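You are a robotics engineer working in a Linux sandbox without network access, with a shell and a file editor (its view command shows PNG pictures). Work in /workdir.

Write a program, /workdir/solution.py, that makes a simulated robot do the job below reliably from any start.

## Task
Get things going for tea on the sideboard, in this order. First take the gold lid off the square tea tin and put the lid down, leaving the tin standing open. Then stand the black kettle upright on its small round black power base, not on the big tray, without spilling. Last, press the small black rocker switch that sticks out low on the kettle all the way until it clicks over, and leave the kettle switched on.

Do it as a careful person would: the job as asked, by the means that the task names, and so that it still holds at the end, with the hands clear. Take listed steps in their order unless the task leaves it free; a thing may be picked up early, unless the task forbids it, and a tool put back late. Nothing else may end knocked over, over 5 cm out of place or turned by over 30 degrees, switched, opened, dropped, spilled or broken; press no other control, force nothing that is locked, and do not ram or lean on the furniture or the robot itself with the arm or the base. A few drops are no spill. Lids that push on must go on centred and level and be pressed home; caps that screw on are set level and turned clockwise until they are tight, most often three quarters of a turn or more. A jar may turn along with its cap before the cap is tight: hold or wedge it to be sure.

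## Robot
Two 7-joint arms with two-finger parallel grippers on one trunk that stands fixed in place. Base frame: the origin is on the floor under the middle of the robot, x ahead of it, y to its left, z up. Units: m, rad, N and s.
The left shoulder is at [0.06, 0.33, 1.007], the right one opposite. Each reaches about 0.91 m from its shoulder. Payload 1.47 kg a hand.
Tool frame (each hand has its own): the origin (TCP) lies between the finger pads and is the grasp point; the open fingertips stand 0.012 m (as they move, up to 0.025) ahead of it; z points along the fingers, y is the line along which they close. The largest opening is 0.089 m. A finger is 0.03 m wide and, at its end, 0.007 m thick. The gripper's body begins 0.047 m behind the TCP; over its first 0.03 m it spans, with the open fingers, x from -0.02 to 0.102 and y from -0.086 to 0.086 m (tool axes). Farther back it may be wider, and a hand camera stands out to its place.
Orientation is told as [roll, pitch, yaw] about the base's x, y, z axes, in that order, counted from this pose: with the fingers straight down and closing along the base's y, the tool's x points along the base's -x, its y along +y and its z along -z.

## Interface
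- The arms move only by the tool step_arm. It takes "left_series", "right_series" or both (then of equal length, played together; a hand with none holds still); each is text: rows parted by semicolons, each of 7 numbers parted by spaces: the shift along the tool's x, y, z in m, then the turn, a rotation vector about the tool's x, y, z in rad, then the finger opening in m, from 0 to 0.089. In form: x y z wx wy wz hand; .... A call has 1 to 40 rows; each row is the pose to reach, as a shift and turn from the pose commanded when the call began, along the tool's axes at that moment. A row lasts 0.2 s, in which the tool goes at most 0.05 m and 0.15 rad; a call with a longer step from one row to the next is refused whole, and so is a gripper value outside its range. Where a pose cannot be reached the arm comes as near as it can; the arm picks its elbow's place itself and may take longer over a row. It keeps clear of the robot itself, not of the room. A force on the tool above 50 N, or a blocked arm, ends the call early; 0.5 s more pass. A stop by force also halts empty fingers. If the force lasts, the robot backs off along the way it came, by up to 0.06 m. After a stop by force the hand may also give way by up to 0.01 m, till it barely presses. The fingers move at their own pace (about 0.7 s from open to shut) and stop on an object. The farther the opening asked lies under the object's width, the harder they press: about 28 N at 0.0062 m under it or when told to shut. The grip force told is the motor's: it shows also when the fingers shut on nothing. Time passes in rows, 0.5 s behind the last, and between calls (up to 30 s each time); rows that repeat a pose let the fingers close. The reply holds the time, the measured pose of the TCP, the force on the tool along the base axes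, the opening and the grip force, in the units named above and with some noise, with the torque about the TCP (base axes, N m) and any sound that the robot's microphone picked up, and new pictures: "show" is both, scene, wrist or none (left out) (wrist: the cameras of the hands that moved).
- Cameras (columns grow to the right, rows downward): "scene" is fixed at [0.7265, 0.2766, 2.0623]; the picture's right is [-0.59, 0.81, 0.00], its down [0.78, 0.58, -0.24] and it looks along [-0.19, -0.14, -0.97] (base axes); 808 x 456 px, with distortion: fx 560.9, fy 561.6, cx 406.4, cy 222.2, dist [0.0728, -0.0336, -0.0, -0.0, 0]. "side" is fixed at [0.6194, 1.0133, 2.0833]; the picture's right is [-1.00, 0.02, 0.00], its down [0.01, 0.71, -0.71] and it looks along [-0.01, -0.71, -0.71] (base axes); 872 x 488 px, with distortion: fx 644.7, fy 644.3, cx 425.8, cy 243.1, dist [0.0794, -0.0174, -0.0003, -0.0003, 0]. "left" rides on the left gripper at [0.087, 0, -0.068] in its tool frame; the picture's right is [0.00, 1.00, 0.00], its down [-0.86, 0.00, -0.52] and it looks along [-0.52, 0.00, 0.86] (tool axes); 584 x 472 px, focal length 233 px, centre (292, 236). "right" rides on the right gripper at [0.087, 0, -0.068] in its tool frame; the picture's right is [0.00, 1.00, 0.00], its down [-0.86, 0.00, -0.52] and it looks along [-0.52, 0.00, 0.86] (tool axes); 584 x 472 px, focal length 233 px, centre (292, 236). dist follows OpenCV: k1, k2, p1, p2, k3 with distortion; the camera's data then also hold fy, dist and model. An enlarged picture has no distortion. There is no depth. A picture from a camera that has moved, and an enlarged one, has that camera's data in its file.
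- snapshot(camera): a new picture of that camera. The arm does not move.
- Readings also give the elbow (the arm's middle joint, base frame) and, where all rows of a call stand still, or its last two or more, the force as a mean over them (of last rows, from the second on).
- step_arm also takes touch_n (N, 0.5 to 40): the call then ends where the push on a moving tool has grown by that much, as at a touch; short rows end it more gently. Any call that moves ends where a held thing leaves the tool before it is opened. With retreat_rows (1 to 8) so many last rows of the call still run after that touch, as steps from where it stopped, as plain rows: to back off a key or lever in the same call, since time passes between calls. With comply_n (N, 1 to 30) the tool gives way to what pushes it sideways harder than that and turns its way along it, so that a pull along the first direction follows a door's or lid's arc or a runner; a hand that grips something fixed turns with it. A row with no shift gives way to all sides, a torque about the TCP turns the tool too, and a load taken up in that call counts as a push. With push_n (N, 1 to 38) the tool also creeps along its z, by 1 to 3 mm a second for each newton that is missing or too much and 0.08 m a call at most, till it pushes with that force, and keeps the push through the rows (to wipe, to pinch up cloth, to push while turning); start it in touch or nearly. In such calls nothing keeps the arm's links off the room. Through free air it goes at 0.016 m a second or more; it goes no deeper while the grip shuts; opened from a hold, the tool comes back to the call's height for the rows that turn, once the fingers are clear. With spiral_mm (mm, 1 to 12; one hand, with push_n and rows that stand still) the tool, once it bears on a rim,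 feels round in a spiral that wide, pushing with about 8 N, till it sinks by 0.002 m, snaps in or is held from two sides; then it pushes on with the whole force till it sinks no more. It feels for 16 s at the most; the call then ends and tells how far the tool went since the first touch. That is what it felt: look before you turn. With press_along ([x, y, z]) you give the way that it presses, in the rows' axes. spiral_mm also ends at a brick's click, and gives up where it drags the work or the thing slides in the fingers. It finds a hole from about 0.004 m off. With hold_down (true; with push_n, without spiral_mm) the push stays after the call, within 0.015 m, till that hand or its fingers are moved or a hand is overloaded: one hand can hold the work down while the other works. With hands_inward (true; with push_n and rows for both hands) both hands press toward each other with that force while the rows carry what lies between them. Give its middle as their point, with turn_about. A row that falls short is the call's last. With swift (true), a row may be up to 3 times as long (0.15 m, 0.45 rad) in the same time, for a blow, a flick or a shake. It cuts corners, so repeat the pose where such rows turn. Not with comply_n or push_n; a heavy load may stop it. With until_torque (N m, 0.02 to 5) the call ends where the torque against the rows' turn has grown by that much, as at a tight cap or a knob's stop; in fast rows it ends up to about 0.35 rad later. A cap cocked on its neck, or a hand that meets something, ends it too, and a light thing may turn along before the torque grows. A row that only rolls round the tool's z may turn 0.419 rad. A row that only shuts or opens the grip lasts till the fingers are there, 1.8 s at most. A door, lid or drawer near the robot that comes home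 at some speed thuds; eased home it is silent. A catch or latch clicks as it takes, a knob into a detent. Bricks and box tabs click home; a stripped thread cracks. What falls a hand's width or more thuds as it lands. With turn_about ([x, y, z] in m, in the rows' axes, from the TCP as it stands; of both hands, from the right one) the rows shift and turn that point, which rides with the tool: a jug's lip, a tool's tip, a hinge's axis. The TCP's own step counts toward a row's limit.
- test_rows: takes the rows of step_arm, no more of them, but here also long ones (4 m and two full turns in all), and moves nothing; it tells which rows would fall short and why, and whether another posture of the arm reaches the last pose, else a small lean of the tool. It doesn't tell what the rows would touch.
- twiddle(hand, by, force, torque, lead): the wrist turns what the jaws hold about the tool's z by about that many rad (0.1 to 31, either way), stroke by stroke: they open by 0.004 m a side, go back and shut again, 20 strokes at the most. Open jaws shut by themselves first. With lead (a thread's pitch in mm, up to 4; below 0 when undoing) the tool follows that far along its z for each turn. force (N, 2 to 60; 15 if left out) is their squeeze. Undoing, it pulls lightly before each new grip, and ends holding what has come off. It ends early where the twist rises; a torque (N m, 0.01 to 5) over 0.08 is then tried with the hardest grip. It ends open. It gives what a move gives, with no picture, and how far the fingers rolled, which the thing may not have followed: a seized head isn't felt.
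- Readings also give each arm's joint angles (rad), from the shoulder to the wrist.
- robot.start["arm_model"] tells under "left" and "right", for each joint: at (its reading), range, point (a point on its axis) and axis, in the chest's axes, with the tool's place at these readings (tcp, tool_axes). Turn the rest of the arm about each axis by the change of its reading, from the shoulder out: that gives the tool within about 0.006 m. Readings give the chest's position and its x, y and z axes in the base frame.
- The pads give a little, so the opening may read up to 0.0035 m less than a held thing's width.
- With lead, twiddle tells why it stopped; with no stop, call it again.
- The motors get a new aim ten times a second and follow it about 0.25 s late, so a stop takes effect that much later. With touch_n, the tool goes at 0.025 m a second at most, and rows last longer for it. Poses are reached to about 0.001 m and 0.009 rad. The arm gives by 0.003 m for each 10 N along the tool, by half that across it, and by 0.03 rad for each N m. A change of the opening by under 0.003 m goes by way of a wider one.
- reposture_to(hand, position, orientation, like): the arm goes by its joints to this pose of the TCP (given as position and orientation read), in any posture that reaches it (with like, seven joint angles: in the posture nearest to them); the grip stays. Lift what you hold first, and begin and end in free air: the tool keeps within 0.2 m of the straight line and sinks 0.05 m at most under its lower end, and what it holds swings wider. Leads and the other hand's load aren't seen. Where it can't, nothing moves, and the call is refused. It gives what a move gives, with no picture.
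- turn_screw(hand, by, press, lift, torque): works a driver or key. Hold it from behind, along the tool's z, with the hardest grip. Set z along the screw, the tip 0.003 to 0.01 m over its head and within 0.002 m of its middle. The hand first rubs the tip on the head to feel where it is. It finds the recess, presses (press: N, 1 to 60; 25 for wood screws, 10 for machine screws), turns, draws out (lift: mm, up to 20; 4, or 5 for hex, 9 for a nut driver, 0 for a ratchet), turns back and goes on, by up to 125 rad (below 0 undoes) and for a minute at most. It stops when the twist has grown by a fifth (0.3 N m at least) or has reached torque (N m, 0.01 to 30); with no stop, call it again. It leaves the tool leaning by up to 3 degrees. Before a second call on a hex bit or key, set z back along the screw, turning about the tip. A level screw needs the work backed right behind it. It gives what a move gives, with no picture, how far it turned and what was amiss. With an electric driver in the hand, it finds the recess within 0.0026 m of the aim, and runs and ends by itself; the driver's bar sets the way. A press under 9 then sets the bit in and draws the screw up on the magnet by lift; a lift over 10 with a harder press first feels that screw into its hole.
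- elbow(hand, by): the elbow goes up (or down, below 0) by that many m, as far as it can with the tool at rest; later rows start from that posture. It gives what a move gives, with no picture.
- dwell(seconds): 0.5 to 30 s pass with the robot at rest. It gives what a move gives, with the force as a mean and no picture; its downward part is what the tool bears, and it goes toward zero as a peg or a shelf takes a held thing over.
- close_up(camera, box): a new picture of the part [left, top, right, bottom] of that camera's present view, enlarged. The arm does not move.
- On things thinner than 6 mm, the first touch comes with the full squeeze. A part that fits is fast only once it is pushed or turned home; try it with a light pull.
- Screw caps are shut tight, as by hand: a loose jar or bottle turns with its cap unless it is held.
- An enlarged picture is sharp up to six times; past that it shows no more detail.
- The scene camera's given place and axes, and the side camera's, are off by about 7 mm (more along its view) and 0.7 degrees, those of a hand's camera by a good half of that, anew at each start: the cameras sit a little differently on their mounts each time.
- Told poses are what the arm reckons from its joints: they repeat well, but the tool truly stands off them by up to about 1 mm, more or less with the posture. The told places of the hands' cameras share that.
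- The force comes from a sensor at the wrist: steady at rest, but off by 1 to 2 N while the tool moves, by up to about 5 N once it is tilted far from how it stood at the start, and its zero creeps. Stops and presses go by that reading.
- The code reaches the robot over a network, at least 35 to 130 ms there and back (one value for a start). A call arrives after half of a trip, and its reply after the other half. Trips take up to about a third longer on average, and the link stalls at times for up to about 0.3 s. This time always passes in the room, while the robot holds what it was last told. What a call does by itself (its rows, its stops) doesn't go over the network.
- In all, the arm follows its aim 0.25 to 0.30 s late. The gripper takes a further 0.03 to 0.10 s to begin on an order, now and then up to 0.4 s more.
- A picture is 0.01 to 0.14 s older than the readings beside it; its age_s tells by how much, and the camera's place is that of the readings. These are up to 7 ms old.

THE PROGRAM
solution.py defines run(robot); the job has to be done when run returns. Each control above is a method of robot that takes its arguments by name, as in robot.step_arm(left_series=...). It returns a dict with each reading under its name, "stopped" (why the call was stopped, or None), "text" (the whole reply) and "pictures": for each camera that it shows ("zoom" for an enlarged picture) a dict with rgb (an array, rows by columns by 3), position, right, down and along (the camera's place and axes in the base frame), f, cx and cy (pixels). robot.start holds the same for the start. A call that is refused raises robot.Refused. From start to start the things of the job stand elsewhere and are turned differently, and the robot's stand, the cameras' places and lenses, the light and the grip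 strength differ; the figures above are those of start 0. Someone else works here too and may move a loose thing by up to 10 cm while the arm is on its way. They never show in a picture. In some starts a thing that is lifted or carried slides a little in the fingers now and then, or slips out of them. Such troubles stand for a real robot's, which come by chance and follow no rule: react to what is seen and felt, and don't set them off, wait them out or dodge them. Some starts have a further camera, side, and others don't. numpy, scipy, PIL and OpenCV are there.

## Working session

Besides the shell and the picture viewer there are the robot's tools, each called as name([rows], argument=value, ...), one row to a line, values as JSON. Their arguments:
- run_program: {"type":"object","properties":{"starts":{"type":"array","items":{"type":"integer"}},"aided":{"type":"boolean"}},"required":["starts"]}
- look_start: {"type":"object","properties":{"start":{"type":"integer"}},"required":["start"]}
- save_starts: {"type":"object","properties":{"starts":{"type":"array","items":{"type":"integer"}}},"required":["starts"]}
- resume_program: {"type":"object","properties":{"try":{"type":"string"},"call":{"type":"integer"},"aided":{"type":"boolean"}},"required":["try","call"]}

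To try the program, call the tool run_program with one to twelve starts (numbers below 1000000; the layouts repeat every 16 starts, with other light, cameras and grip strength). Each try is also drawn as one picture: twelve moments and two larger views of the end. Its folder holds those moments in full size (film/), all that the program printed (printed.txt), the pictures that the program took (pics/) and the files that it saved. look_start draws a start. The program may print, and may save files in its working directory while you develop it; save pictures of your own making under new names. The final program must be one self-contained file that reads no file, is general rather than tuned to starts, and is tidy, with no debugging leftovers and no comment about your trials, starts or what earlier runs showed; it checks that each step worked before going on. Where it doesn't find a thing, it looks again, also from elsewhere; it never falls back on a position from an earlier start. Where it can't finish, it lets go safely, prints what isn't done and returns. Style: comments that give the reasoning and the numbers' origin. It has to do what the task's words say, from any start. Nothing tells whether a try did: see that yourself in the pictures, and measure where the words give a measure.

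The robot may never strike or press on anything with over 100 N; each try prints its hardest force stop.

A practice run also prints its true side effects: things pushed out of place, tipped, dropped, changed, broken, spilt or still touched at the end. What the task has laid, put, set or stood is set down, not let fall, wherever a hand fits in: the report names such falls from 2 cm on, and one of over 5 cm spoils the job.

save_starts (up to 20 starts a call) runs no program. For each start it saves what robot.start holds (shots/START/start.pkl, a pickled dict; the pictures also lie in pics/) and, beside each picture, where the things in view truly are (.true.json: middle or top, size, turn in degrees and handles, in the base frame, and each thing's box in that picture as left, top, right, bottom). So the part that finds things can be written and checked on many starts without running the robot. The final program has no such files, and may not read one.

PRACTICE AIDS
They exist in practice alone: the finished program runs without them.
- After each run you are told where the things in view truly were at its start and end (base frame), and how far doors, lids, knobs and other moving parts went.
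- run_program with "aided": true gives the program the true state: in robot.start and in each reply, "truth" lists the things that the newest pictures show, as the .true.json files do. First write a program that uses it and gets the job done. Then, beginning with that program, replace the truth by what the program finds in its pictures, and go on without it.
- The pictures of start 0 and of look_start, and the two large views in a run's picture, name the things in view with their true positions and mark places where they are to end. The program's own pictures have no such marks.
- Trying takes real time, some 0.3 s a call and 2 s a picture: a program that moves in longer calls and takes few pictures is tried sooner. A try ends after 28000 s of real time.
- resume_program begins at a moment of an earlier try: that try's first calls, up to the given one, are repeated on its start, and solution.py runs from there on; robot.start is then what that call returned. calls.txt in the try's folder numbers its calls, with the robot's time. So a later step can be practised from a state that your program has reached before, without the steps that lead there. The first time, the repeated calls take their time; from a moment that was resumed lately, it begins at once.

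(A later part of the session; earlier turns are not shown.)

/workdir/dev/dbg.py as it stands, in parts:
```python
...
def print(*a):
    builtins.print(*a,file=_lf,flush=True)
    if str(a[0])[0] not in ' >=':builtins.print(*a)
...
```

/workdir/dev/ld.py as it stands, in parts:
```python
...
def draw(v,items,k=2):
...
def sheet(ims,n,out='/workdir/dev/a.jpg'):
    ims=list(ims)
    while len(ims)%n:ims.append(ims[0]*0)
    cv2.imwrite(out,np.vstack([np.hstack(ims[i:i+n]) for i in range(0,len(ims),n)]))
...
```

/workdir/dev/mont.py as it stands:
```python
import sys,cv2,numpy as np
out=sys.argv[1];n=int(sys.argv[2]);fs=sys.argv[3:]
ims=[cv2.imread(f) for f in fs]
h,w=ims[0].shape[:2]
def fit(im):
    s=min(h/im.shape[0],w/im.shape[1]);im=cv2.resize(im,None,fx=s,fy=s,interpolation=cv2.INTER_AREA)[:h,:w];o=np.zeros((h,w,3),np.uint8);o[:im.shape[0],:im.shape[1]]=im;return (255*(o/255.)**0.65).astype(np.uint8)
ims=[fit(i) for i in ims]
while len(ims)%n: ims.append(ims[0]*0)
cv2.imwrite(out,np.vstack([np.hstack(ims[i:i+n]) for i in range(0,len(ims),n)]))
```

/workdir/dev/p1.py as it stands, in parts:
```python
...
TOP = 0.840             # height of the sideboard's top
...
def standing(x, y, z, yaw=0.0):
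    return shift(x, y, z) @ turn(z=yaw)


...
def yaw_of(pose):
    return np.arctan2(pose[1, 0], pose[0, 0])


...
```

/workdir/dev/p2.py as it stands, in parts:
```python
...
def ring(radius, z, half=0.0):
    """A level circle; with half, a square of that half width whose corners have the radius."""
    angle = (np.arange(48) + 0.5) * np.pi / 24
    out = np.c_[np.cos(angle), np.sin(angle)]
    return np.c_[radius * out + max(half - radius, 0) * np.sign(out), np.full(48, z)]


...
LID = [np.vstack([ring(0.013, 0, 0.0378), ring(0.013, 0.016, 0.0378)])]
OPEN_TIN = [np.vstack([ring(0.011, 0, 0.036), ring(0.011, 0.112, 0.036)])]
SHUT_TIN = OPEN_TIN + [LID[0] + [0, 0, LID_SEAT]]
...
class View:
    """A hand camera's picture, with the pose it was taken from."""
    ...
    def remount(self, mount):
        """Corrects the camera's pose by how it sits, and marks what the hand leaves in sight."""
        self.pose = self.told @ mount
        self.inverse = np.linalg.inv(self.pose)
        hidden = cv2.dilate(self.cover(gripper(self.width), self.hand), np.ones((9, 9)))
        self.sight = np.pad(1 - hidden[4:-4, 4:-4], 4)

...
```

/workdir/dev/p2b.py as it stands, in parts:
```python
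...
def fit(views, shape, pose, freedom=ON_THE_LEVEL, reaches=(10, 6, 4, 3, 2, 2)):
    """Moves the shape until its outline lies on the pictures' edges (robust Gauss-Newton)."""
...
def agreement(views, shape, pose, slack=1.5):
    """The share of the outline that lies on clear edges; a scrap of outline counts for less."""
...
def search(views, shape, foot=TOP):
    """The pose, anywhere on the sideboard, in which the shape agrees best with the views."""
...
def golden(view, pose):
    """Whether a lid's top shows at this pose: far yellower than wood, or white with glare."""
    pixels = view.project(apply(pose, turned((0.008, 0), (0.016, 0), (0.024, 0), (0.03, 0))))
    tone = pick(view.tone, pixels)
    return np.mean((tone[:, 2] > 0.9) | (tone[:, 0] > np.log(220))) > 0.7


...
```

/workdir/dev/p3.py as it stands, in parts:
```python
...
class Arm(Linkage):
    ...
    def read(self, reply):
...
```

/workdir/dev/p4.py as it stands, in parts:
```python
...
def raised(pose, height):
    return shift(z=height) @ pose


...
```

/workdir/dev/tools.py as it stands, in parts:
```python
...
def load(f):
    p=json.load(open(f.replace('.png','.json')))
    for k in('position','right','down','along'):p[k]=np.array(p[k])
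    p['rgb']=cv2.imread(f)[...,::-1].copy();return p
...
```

```bash
cd /workdir; sed -n '28,200p' runs/014_start13/log.txt | cut -c1-170 | head -42; grep -E "^[=>T]" runs/014_start13/log.txt | tail -12; ls runs/014_start13/pics/*.png | xargs -n1 basename | tr '\n' ' '; python3 dev/mont.py dev/a.jpg 3 $(ls runs/014_start13/pics/*left.png | sed -n '5,7p')
```

```text
  #31 r 40.4 [ 660.2 -199.9 1199.8] F[-0.2  0.1 -0.1] M[-0.02, -0.05, 0.0] w0.0887  
  #33 r 43.0 [ 620.1 -400.  1169.8] F[-0.3  0.2 -0.1] M[-0.03, -0.06, -0.02] w0.0887  
  #34 r 43.8 [ 620.1 -400.  1169.8] F[-0.3  0.   0. ] M[-0.01, -0.05, -0.01] w0.0887  
  #35 r 44.8 [ 620.1 -399.9 1169.8] F[-0.3  0.   0. ] M[-0.01, -0.05, 0.0] w0.0887  
= locate kettle [642.9  24.9 840. ] [   0.    -0.  -169.9] 0.73
= locate tin [649.8 305.7 840. ] [ 0. -0. 18.] 0.75
= locate base [ 797. -334.  840.] [0.  0.  0.8] 0.92
> open_tin 44.8
> grip_lid 44.8
  #37 l 57.0 [ 565.9  308.9 1170.8] F[ 0.   0.  -0.1] M[-0.01, 0.01, -0.01] w0.0887  
  #38 l 59.3 [ 649.7  305.9 1013.7] F[ 0.1 -0.1 -0.1] M[0.02, 0.01, 0.0] w0.0887  
  #39 l 60.4 [ 649.7  305.9 1013.6] F[ 0.1  0.  -0.2] M[0.0, 0.02, 0.0] w0.0887  
= locate tin [649.9 305.1 840. ] [ 0.   0.  20.3] 0.81
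  #41 l 62.0 [649.7 305.  978.1] F[ 0.1 -0.2 -0.1] M[0.03, 0.04, 0.0] w0.0887  
  #42 l 64.1 [650.2 305.  953.6] F[ 0.3 -0.1 -0.1] M[0.03, 0.05, 0.0] w0.0887  
  #43 l 66.2 [650.3 305.  953.9] F[-0.3 -0.1  1.6] M[0.03, 0.06, 0.0] w0.0815  
> shift_tin 66.2
  #44 r 70.6 [ 446.1  138.2 1170.1] F[-0.6  0.4  0.1] M[-0.04, -0.02, -0.07] w0.0887  
  #45 r 73.0 [556.  270.2 924.1] F[-0.7  0.6 -0.2] M[-0.02, -0.08, -0.09] w0.0887  
  #46 r 78.2 [639.  300.8 904.2] F[-0.4  0.4  0.3] M[-0.04, 0.0, -0.05] w0.0887  
  #47 r 79.5 [638.7 301.  905.6] F[-0.4  0.5  0.1] M[-0.01, -0.04, 0.0] w0.0735  
  #48 l 82.3 [649.7 305.4 992.6] F[ 0.3  0.  -0.3] M[0.01, 0.06, 0.0] w0.0815  {'heard': 'pop'}
  #49 r 83.7 [638.7 300.6 905.2] F[-0.5  0.4  0. ] M[-0.02, -0.04, -0.07] w0.0887  
  #50 r 87.6 [ 447.   137.6 1169.6] F[-0.4  0.4  0. ] M[-0.02, -0.04, -0.06] w0.0887  
  #51 r 89.8 [ 447.   -11.7 1169.9] F[-0.5  0.5 -0.2] M[-0.02, -0.07, -0.08] w0.0887  
  #52 l 95.7 [720.1 210.2 874.8] F[ 0.2 -0.1 -0.1] M[0.02, 0.04, 0.0] w0.0815  
  #53 l 98.9 [720.  209.9 855.8] F[0.3 0.  0.1] M[0.03, 0.04, 0.0] w0.0815 stopped in row 13 (left hand): the force on the tool changed by as much as was asked; the comma
  #54 l 100.3 [720.  209.9 855.9] F[ 0.3 -0.1  0. ] M[0.02, 0.05, 0.0] w0.0887  
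  #55 l 103.8 [ 575.2  236.6 1171.3] F[0.1 0.1 0.1] M[-0.01, 0.03, 0.0] w0.0887  
> check_tin 103.8
  #56 l 105.9 [ 624.6  257.8 1170.4] F[ 0.2 -0.3 -0.3] M[0.05, 0.01, 0.01] w0.0887  
  #57 l 106.7 [ 624.7  257.6 1170.1] F[ 0.5 -0.3 -0.2] M[0.05, 0.05, 0.02] w0.0887  
  #58 l 107.7 [ 624.7  257.6 1170.2] F[ 0.3 -0.2 -0.1] M[0.03, 0.04, 0.01] w0.0887  
= locate tin [912.7 -25.5 840. ] [ 0.  -0.  35.7] 0.63
Trying to open the tea tin: the lid is still on the tin
> let_go 107.7
  #60 r 110.0 [ 446.5  -12.4 1170. ] F[-0.2  0.2  0. ] M[-0.02, -0.04, -0.03] w0.0887  
  #61 r 113.0 [ 450.3 -350.3 1199.9] F[-0.1  0.  -0.4] M[-0.02, -0.04, 0.01] w0.0887  
  #62 r 113.7 [ 450.  -349.6 1200.1] F[-0.1  0.1 -0.1] M[-0.03, -0.02, 0.0] w0.0887  
  #63 l 114.9 [ 624.7  257.5 1170.2] F[ 0.3 -0.2 -0.2] M[0.03, 0.03, 0.0] w0.0887  
  #64 l 117.1 [ 451.   449.  1200.3] F[ 0.2 -0.2 -0.1] M[0.03, 0.03, 0.0] w0.0887  
  #65 l 118.6 [ 450.   450.1 1199.9] F[ 0.3 -0.2 -0.3] M[0.04, 0.04, 0.01] w0.0887  
= locate tin [912.7 -25.5 840. ] [ 0.  -0.  35.7] 0.63
Trying to open the tea tin: the lid is still on the tin
> let_go 107.7
> survey 118.6
= locate kettle [643.   24.9 840. ] [   0.    -0.  -170.2] 0.76
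= locate tin [649.3 306.5 840. ] [-0.   0.  17.9] 0.58
= locate base [ 797.2 -333.7  840. ] [0.  0.  0.4] 0.93
> open_tin 154.6
> grip_lid 154.6
= locate tin [649.3 306.5 840. ] [-0.   0.  17.9] 0.34
Trying to open the tea tin: the tin is not in sight
> let_go 167.5
000_left.png 000_right.png 000_scene.png 000_side.png 007_left.png 012_left.png 017_left.png 021_left.png 029_right.png 034_right.png 039_right.png 043_right.png 048_left.png 074_left.png 088_left.png 092_left.png 097_left.png 101_left.png 107_right.png 112_right.png 116_right.png 121_right.png 126_left.png 
```

View /workdir/dev/a.jpg

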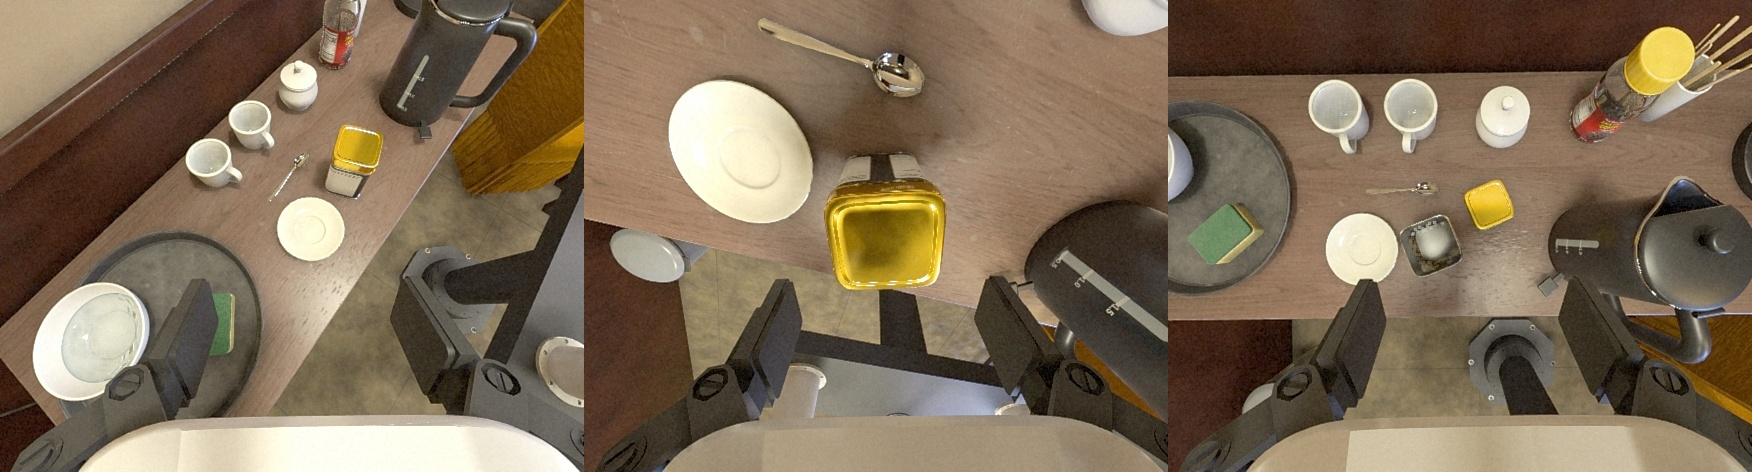

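```bash
cd /workdir; cat >> dev/ld.py <<'EOF'
def runviews(d):
    d=glob.glob(f'/workdir/runs/{d}')[0];L=pickle.load(open(d+'/log.pkl','rb'))
    fs=[f for f in sorted(glob.glob(d+'/pics/*.png')) if '/000_' not in f and f.endswith(('left.png','right.png'))];V=[]
    for f,x in zip(fs[-len(L['views']):],L['views']):
        p=json.load(open(f[:-4]+'.json'));p['rgb']=cv2.imread(f)[...,::-1].copy()
        v=View(p,x['hand'],x['width']);v.remount(L['mount'][x['side']]);v.side=x['side'];v.n=x['n'];v.truth=x['truth'];v.file=f;V.append(v)
    return V
EOF
cat > dev/t.py <<'EOF'
exec(open('/workdir/dev/ld.py').read())
V=runviews('014_start13');W=V[9:]
T=standing(.65,.305,TOP,np.radians(21))
for h in(.034,.035,.036,.037):
    for c in(.007,.011,.014):
        o=[]
        for z in(.108,.112):
            S=[np.vstack([ring(c,0,h),ring(c,z,h)])];p=fit(W,S,T);o.append('%.2f %.1f'%(agreement(W,S,p),np.degrees(yaw_of(p))))
        print(h,c,o)
for h in(.0365,.0378,.039):
    for c in(.009,.013,.016):
        S=[np.vstack([ring(c,0,h),ring(c,.016,h)])];p=search(W[:5],S);S2=[np.vstack([ring(c-.002,0,h-.002),ring(c-.002,.112,h-.002)]),S[0]+[0,0,.098]];q=fit(V[:9],S2,T);print('lid',h,c,p[:2,3]*1000,'%.2f'%agreement(W[:5],S,p),'shut %.2f %.1f'%(agreement(V[:9],S2,q),np.degrees(yaw_of(q))))
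sheet([draw(v,[(OPEN_TIN,T),(LID,p)],3)[350:950,500:1300] for v in (W[0],W[4],W[-1])]+[draw(v,[(SHUT_TIN,T)],3)[350:950,500:1300] for v in (V[0],V[3],V[8])],3)
print([golden(v,raised(T,.113)) for v in V],[golden(v,raised(p,.015)) for v in V])
EOF
timeout 300 python3 dev/t.py | sed 's/np\.//g'
```

```text
0.034 0.007 ['0.62 20.2', '0.67 20.5']
0.034 0.011 ['0.61 20.8', '0.65 20.9']
0.034 0.014 ['0.55 21.7', '0.64 21.0']
0.035 0.007 ['0.62 19.2', '0.72 20.1']
0.035 0.011 ['0.65 20.1', '0.75 21.0']
0.035 0.014 ['0.64 19.9', '0.74 20.8']
0.036 0.007 ['0.60 19.7', '0.62 18.5']
0.036 0.011 ['0.66 20.2', '0.69 18.7']
0.036 0.014 ['0.69 20.4', '0.71 19.5']
0.037 0.007 ['0.51 18.7', '0.50 19.3']
0.037 0.011 ['0.58 18.9', '0.54 18.5']
0.037 0.014 ['0.63 19.5', '0.61 18.5']
lid 0.0365 0.009 [722.77 210.02] 0.77 shut 0.76 19.5
lid 0.0365 0.013 [722.89 209.93] 0.76 shut 0.75 19.3
lid 0.0365 0.016 [723.31 209.94] 0.75 shut 0.76 20.0
lid 0.0378 0.009 [719.92 210.15] 0.79 shut 0.66 18.8
lid 0.0378 0.013 [720.46 210.33] 0.79 shut 0.76 19.7
lid 0.0378 0.016 [720.49 209.93] 0.80 shut 0.77 20.2
lid 0.039 0.009 [720.07 211.01] 0.64 shut 0.51 15.4
lid 0.039 0.013 [720.11 211.1 ] 0.70 shut 0.58 15.8
lid 0.039 0.016 [720.45 211.11] 0.71 shut 0.62 17.2
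[True_, True_, False_, True_, False_, True_, False_, False_, True_, False_, False_, False_, False_, False_, False_, False_, False_, False_, False_] [False_, False_, False_, False_, False_, False_, False_, False_, False_, True_, True_, True_, True_, False_, False_, True_, False_, False_, True_]
```

View /workdir/dev/a.jpg

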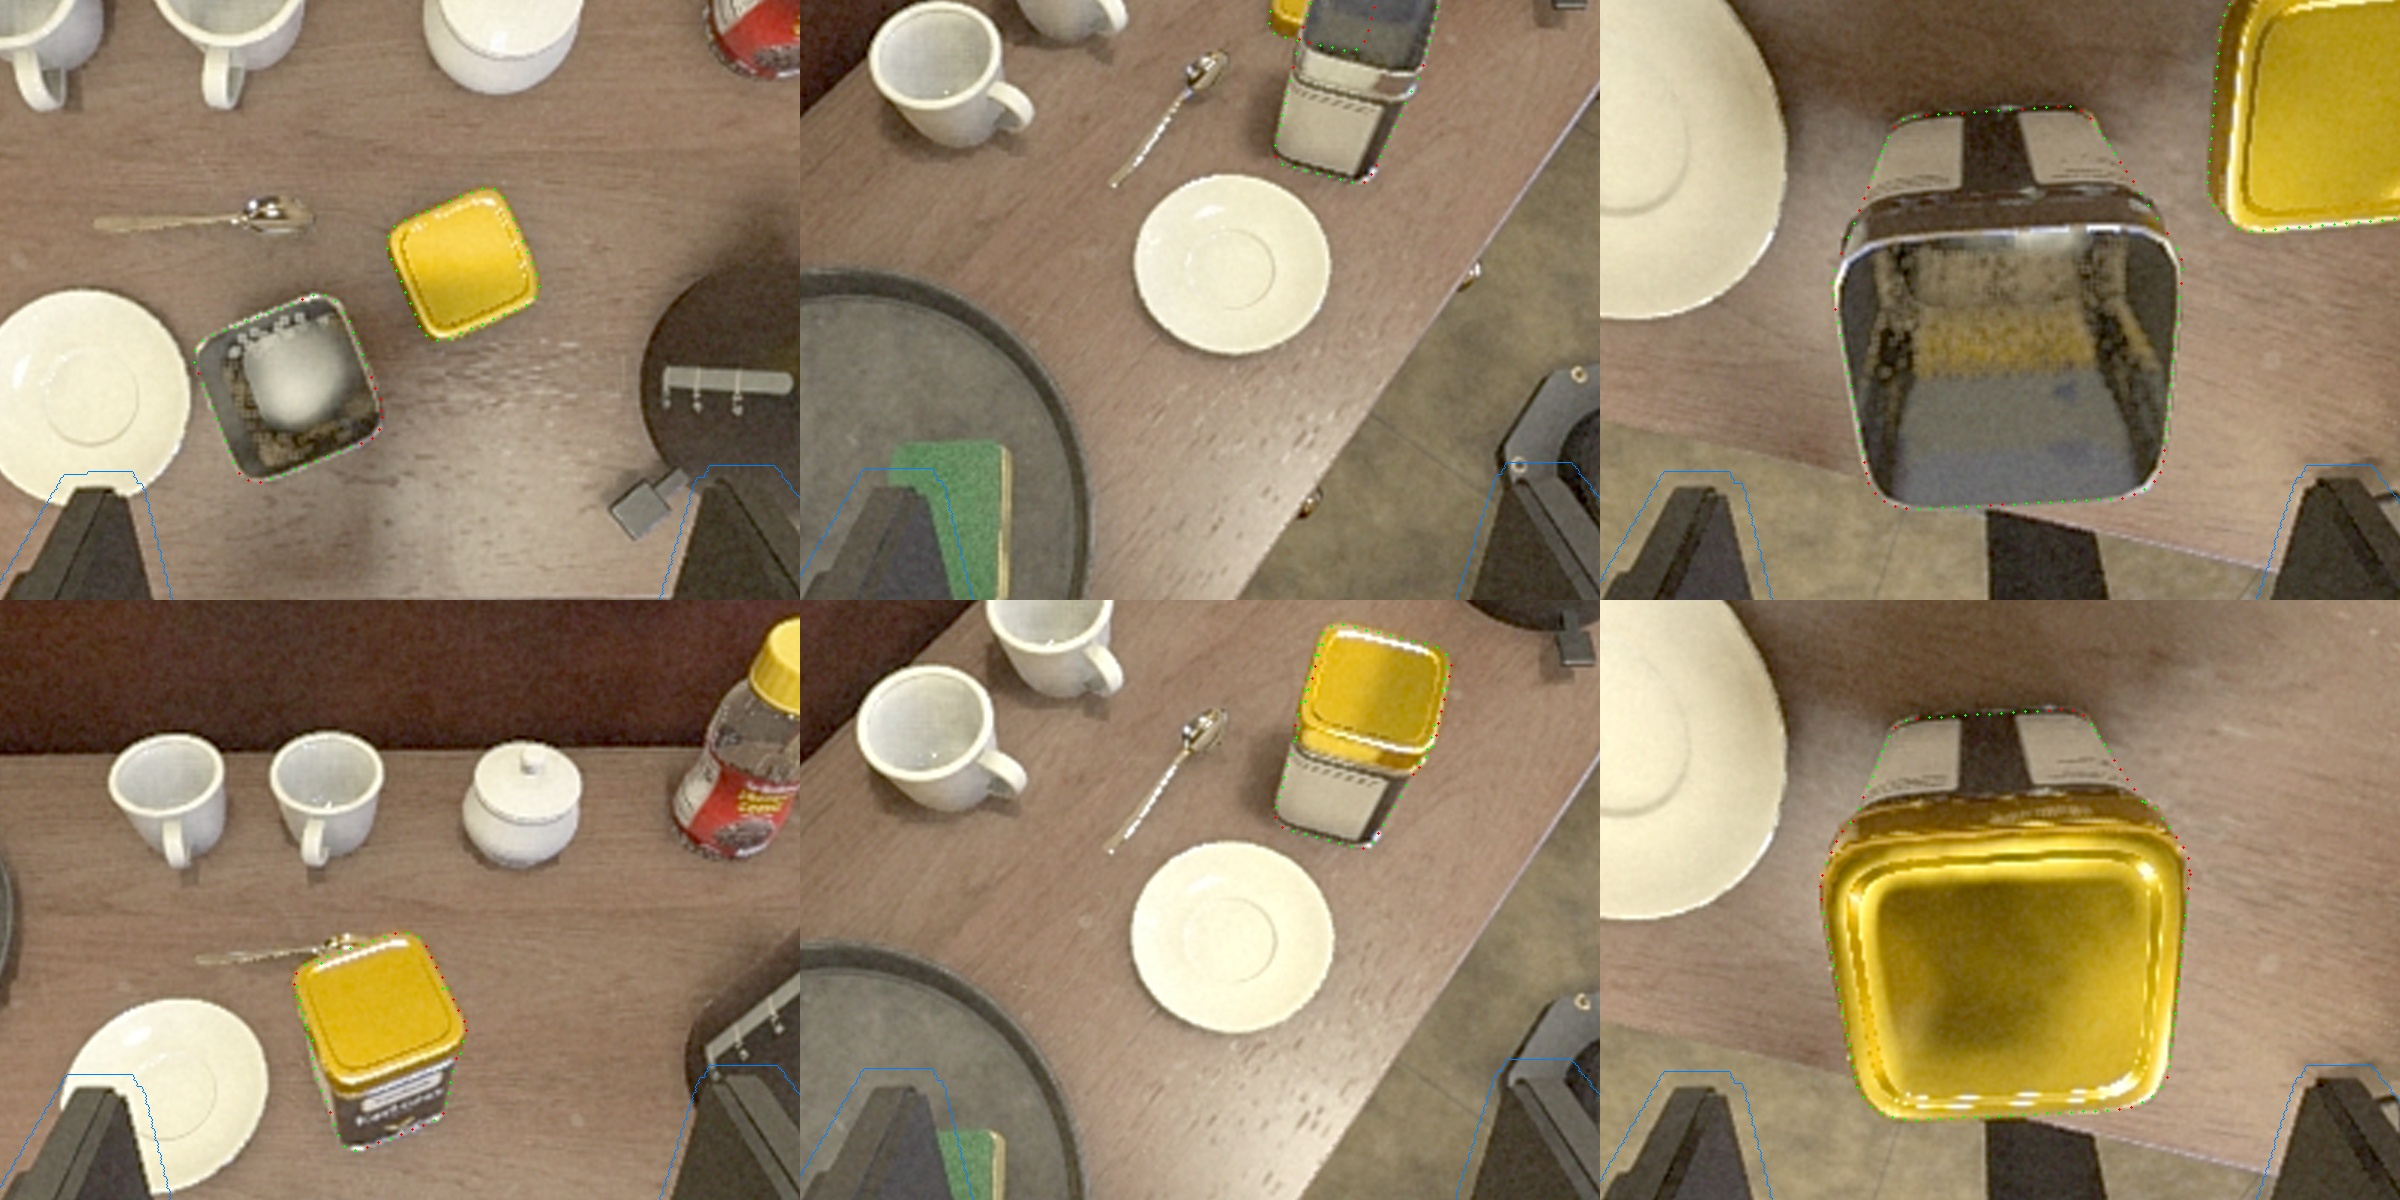

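```bash
cd /workdir/dev; wc -l p1.py p2.py p2b.py p3.py p4.py dbg.py; cat p1.py p2.py
```

```text
   94 p1.py
  173 p2.py
  233 p2b.py
  167 p3.py
  420 p4.py
   54 dbg.py
 1141 total
"""Gets tea going: opens the tea tin, stands the kettle on its base, switches it on.

Things are found by fitting the outlines of their shapes to the pictures of the hand
cameras, whose mounts are measured first.  Every step looks again right before it grips,
and checks its result by sight, by the grip's width and by the force at the wrist.

Poses are 4 x 4 matrices in the base frame; units are m, rad and N.
"""
import copy
import itertools

import cv2
import numpy as np
from scipy import ndimage
from scipy.optimize import least_squares
from scipy.spatial import ConvexHull, cKDTree
from scipy.spatial.transform import Rotation

TOP = 0.840             # height of the sideboard's top
OPEN = 0.089            # the grippers' largest opening


class Setback(Exception):
    """A step did not work out; the text says what was seen or felt."""


# ------------------------------------------------------------------------------ poses

def shift(x=0.0, y=0.0, z=0.0):
    pose = np.eye(4)
    pose[:3, 3] = x, y, z
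    return pose


def turn(x=0.0, y=0.0, z=0.0):
    """The turn by this rotation vector."""
    pose = np.eye(4)
    pose[:3, :3] = cv2.Rodrigues(np.array([x, y, z], float))[0]
    return pose


def standing(x, y, z, yaw=0.0):
    return shift(x, y, z) @ turn(z=yaw)


def tool(x, y, z, heading, lean):
    """The tool with its fingers leaning from straight down towards the heading.

    The camera is on the far, upper side.  That keeps it off the sideboard and the last
    joint in the middle of its range; at a lean of 0.55 it looks straight down.
    """
    return standing(x, y, z, heading) @ turn(y=-lean) @ turn(x=np.pi)


def apply(pose, points):
    return np.asarray(points) @ pose[:3, :3].T + pose[:3, 3]


def yaw_of(pose):
    return np.arctan2(pose[1, 0], pose[0, 0])


def tilt_of(pose):
    return np.arccos(np.clip(pose[2, 2], -1, 1))


def wrapped(angle, period=2 * np.pi):
    return (angle + period / 2) % period - period / 2


def apart(a, b):
    """The level distance between two poses."""
    return np.linalg.norm(a[:2, 3] - b[:2, 3])


def difference(a, b):
    """The shift and the rotation vector that lead from a to b, in a's axes."""
    step = np.linalg.inv(a) @ b
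    return step[:3, 3], Rotation.from_matrix(step[:3, :3]).as_rotvec()


def path(poses, pace):
    """The straight way on from the first pose, in steps of at most pace m and 3 * pace rad.

    The factor is that of a row's limits, 0.05 m and 0.15 rad.
    """
    steps = []
    for a, b in zip(poses, poses[1:]):
        move, spin = difference(a, b)
        count = int(max(np.linalg.norm(move), np.linalg.norm(spin) / 3) / pace) + 1
        steps += [a @ shift(*move * part) @ turn(*spin * part)
                  for part in np.arange(1, count + 1) / count]
    return steps


# ----------------------------------------------------------------------------- shapes
# A shape is a list of convex parts, each given by points on it, with the origin under the
# middle of the thing's foot.  The sizes are measured from pictures of the things.

def ring(radius, z, half=0.0):
    """A level circle; with half, a square of that half width whose corners have the radius."""
    angle = (np.arange(48) + 0.5) * np.pi / 24
    out = np.c_[np.cos(angle), np.sin(angle)]
    return np.c_[radius * out + max(half - radius, 0) * np.sign(out), np.full(48, z)]


def turned(*profile):
    """A body of revolution through these (radius, height) pairs."""
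    return np.vstack([ring(radius, z) for radius, z in profile])


def box(xs, ys, zs):
    return np.array(list(itertools.product(xs, ys, zs)), float)


def tube(path, thick, wide):
    """The straight pieces of an oval tube along a path of (x, z) points."""
    path = np.array(path)
    slope = np.gradient(path, axis=0)
    oval = ring(0.5, 0)[::3] * [thick, wide, 0]
    cuts = [apply(shift(x, 0, z) @ turn(y=np.arctan2(*way)), oval)
            for (x, z), way in zip(path, slope)]
    return [np.vstack(pair) for pair in zip(cuts, cuts[1:])]


def gripper(width):
    """The hand at this opening, in the tool frame: pads, fingers, then links and palm."""
    tip = np.interp(width, [0.024, 0.05, 0.082, OPEN], [0.023, 0.0205, 0.013, 0.0102])
    y = width / 2
    pad = box([-0.0136, 0.0136], [y, y + 0.001], [tip - 0.04, tip])
    finger = np.vstack([box([-0.016, 0.016], [y + 0.001, y + 0.007], [tip]),
                        box([-0.016, 0.016], [y + 0.001, y + 0.0086], [tip - 0.04])])
    link = np.vstack([box([-0.018, 0.018], [y, y + 0.016], [tip - 0.038]),
                      box([-0.018, 0.018], [y + 0.046], [tip - 0.065, tip - 0.085]),
                      box([-0.018, 0.018], [0.012], [-0.07])])
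    palm = box([-0.02, 0.026], [-0.053, 0.053], [-0.075, -0.047])
    return [part * [1, side, 1] for part in (pad, finger, link) for side in (1, -1)] + [palm]


LID_SEAT = 0.098        # height of the lid's lower edge when it is on the tin
LID = [np.vstack([ring(0.013, 0, 0.0378), ring(0.013, 0.016, 0.0378)])]
OPEN_TIN = [np.vstack([ring(0.011, 0, 0.036), ring(0.011, 0.112, 0.036)])]
SHUT_TIN = OPEN_TIN + [LID[0] + [0, 0, LID_SEAT]]

BASE_FLOOR = 0.016      # height of the recess that the kettle stands in
BASE = [turned((0.089, 0), (0.089, 0.023))]

# The kettle's x axis points to its handle; the switch sticks out 60 degrees clockwise of it.
SWITCH = turn(z=-np.pi / 3)
KETTLE = [
    turned((0.075, 0), (0.0785, 0.006), (0.0735, 0.07), (0.0675, 0.13), (0.06, 0.196)),
    np.maximum(turned((0.0587, 0.201), (0.03, 0.209)), [-0.042, -1, 0]),            # its lid
    turned((0.0105, 0.222), (0.0105, 0.229)) - [0.012, 0, 0],                       # knob
    box([0.058, 0.064], [-0.014, 0.014], [0.199, 0.204]),                           # hinge
    np.vstack([box([-0.079], [-0.004, 0.004], [0.196]),                             # spout
               box([-0.05], [-0.03, 0.03], [0.196]), [-0.064, 0, 0.15]]),
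    apply(SWITCH, box([0.075, 0.098], [-0.004, 0.004], [0.020, 0.025])),            # stalk
    apply(SWITCH, box([0.098, 0.125], [-0.012, 0.012], [0.020, 0.025])),            # paddle
    *tube([(0.06, 0.179), (0.099, 0.182), (0.116, 0.173), (0.122, 0.157), (0.126, 0.069),
           (0.118, 0.052), (0.101, 0.043), (0.074, 0.037)], 0.021, 0.022)]          # handle


# ----------------------------------------------------------------------------- seeing

EDGE = 0.2              # the step in tone, over two pixels, of a clear edge
CELL = 0.002            # maps of the sideboard have about the size of a pixel at 0.45 m
GRID = np.stack(np.mgrid[0.40:1.10:CELL, -0.62:0.72:CELL], axis=-1)


class View:
    """A hand camera's picture, with the pose it was taken from."""

    def __init__(self, picture, hand, width):
        self.hand, self.width, self.rgb = hand, width, picture["rgb"]
        self.told = shift(*picture["position"])
        axes = np.c_[picture["right"], picture["down"], picture["along"]]
        self.told[:3, :3] = Rotation.from_matrix(axes).as_matrix()
        self.focal = picture["f"]
        self.centre = np.array([picture["cx"], picture["cy"]]) - 0.5
        # Brightness, redness and yellowness as logarithms: their steps are the same in any
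        # light and colour cast.  Adding 8 levels keeps the grain in black areas small.
        red, green, blue = cv2.split(np.log(cv2.GaussianBlur(np.float32(self.rgb), (0, 0), 0.6) + 8))
        self.tone = cv2.merge([(red + green + blue) / 3, 1.5 * (red - green), green - blue])
        self.remount(np.eye(4))

    def remount(self, mount):
        """Corrects the camera's pose by how it sits, and marks what the hand leaves in sight."""
        self.pose = self.told @ mount
        self.inverse = np.linalg.inv(self.pose)
        hidden = cv2.dilate(self.cover(gripper(self.width), self.hand), np.ones((9, 9)))
        self.sight = np.pad(1 - hidden[4:-4, 4:-4], 4)

    def without(self, *things):
        """This view less what these things cover."""
        rest = copy.copy(self)
        for thing in things:
            hidden = cv2.dilate(self.cover(thing.shape, thing.pose), np.ones((3, 3)))
            rest.sight = rest.sight & ~hidden
        return rest

    def project(self, points):
        local = apply(self.inverse, points)
        return self.focal * local[..., :2] / np.maximum(local[..., 2:], 0.01) + self.centre

    def cover(self, shape, pose):
        """The pixels that a shape covers."""
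        mask = np.zeros(self.rgb.shape[:2], np.uint8)
        for part in shape:
            corners = cv2.convexHull(np.int32(np.round(self.project(apply(pose, part)))))
            cv2.fillConvexPoly(mask, corners, 1)
        return mask

    def outline(self, shape, pose):
        """Points of the shape on its visible outline, 4 pixels apart, and its normals there."""
        points, normals = [], []
        for part in shape:
            pixels = self.project(apply(pose, part))
            order = cv2.convexHull(np.float32(pixels), returnPoints=False).ravel()
            order = np.r_[order, order[0]]
            sides = np.diff(pixels[order], axis=0)
            length = np.linalg.norm(sides, axis=1) + 1e-9
            run = np.r_[0, np.cumsum(length)]
            place = np.interp(np.arange(0, run[-1] - 1, 4), run, np.arange(len(run)))
            side, share = np.int32(place), place[:, None] % 1
            points.append(part[order[side]] * (1 - share) + part[order[side + 1]] * share)
            normals.append(sides[side, ::-1] * [1, -1] / length[side, None])
        points, normals = np.vstack(points), np.vstack(normals)
        outside = self.project(apply(pose, points)) + 2 * normals
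        seen = pick(self.sight & ~self.cover(shape, pose), outside) > 0
        return points[seen], normals[seen]

    def edges(self, pixels, normals, reach):
        """Offset and strength of the likeliest edge within reach along each normal."""
        offsets = np.arange(-reach - 2.0, reach + 3)
        across = pixels[:, None] + offsets[:, None] * normals[:, None]
        along = normals[:, None, ::-1] * [1, -1]
        tone = np.mean([pick(self.tone, across + step * along) for step in (-1.5, 0, 1.5)], 0)
        step = np.linalg.norm(tone[:, 2:] - tone[:, :-2], axis=2)
        before, here, after = step[:, :-2], step[:, 1:-1], step[:, 2:]
        peaks = here * (here >= before) * (here > after)
        # Highlights on the things are the strongest edges, so strength counts only up to 0.5.
        merit = np.minimum(peaks, 0.5) * np.exp(-(offsets[2:-2] / reach) ** 2)
        best = np.arange(len(pixels)), merit.argmax(1)
        bend = np.minimum(before[best] + after[best] - 2 * here[best], -1e-6)
        vertex = np.clip((before[best] - after[best]) / bend / 2, -0.5, 0.5)
        return offsets[2:-2][best[1]] + vertex, peaks[best]

    def from_above(self, z, grid=GRID):
        """The tones as they fall on the level plane at z, and where that plane is in sight."""
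        pixels = self.project(np.dstack([grid, np.full(grid.shape[:2], z)]))
        return pick(self.tone, pixels), pick(self.sight, pixels)

    def slope_from_above(self, z, blur):
        """Likewise, the tones' step over two cells, as complex numbers x + iy."""
        tone, sight = self.from_above(z)
        tone, sight = cv2.GaussianBlur(tone, (0, 0), blur), cv2.erode(sight, np.ones((5, 5)))
        slope = (cv2.Sobel(tone, -1, 0, 1) + 1j * cv2.Sobel(tone, -1, 1, 0)) / 4
        return slope * sight[..., None], sight


def pick(image, pixels):
    """The image's values at these (column, row) places; zero outside it."""
    if not pixels.size:
        return np.zeros(pixels.shape[:-1] + image.shape[2:])
    places = np.float32(pixels).reshape(len(pixels), -1, 2)
    values = cv2.remap(image, places, None, cv2.INTER_LINEAR)
    return values.reshape(pixels.shape[:-1] + image.shape[2:])
```

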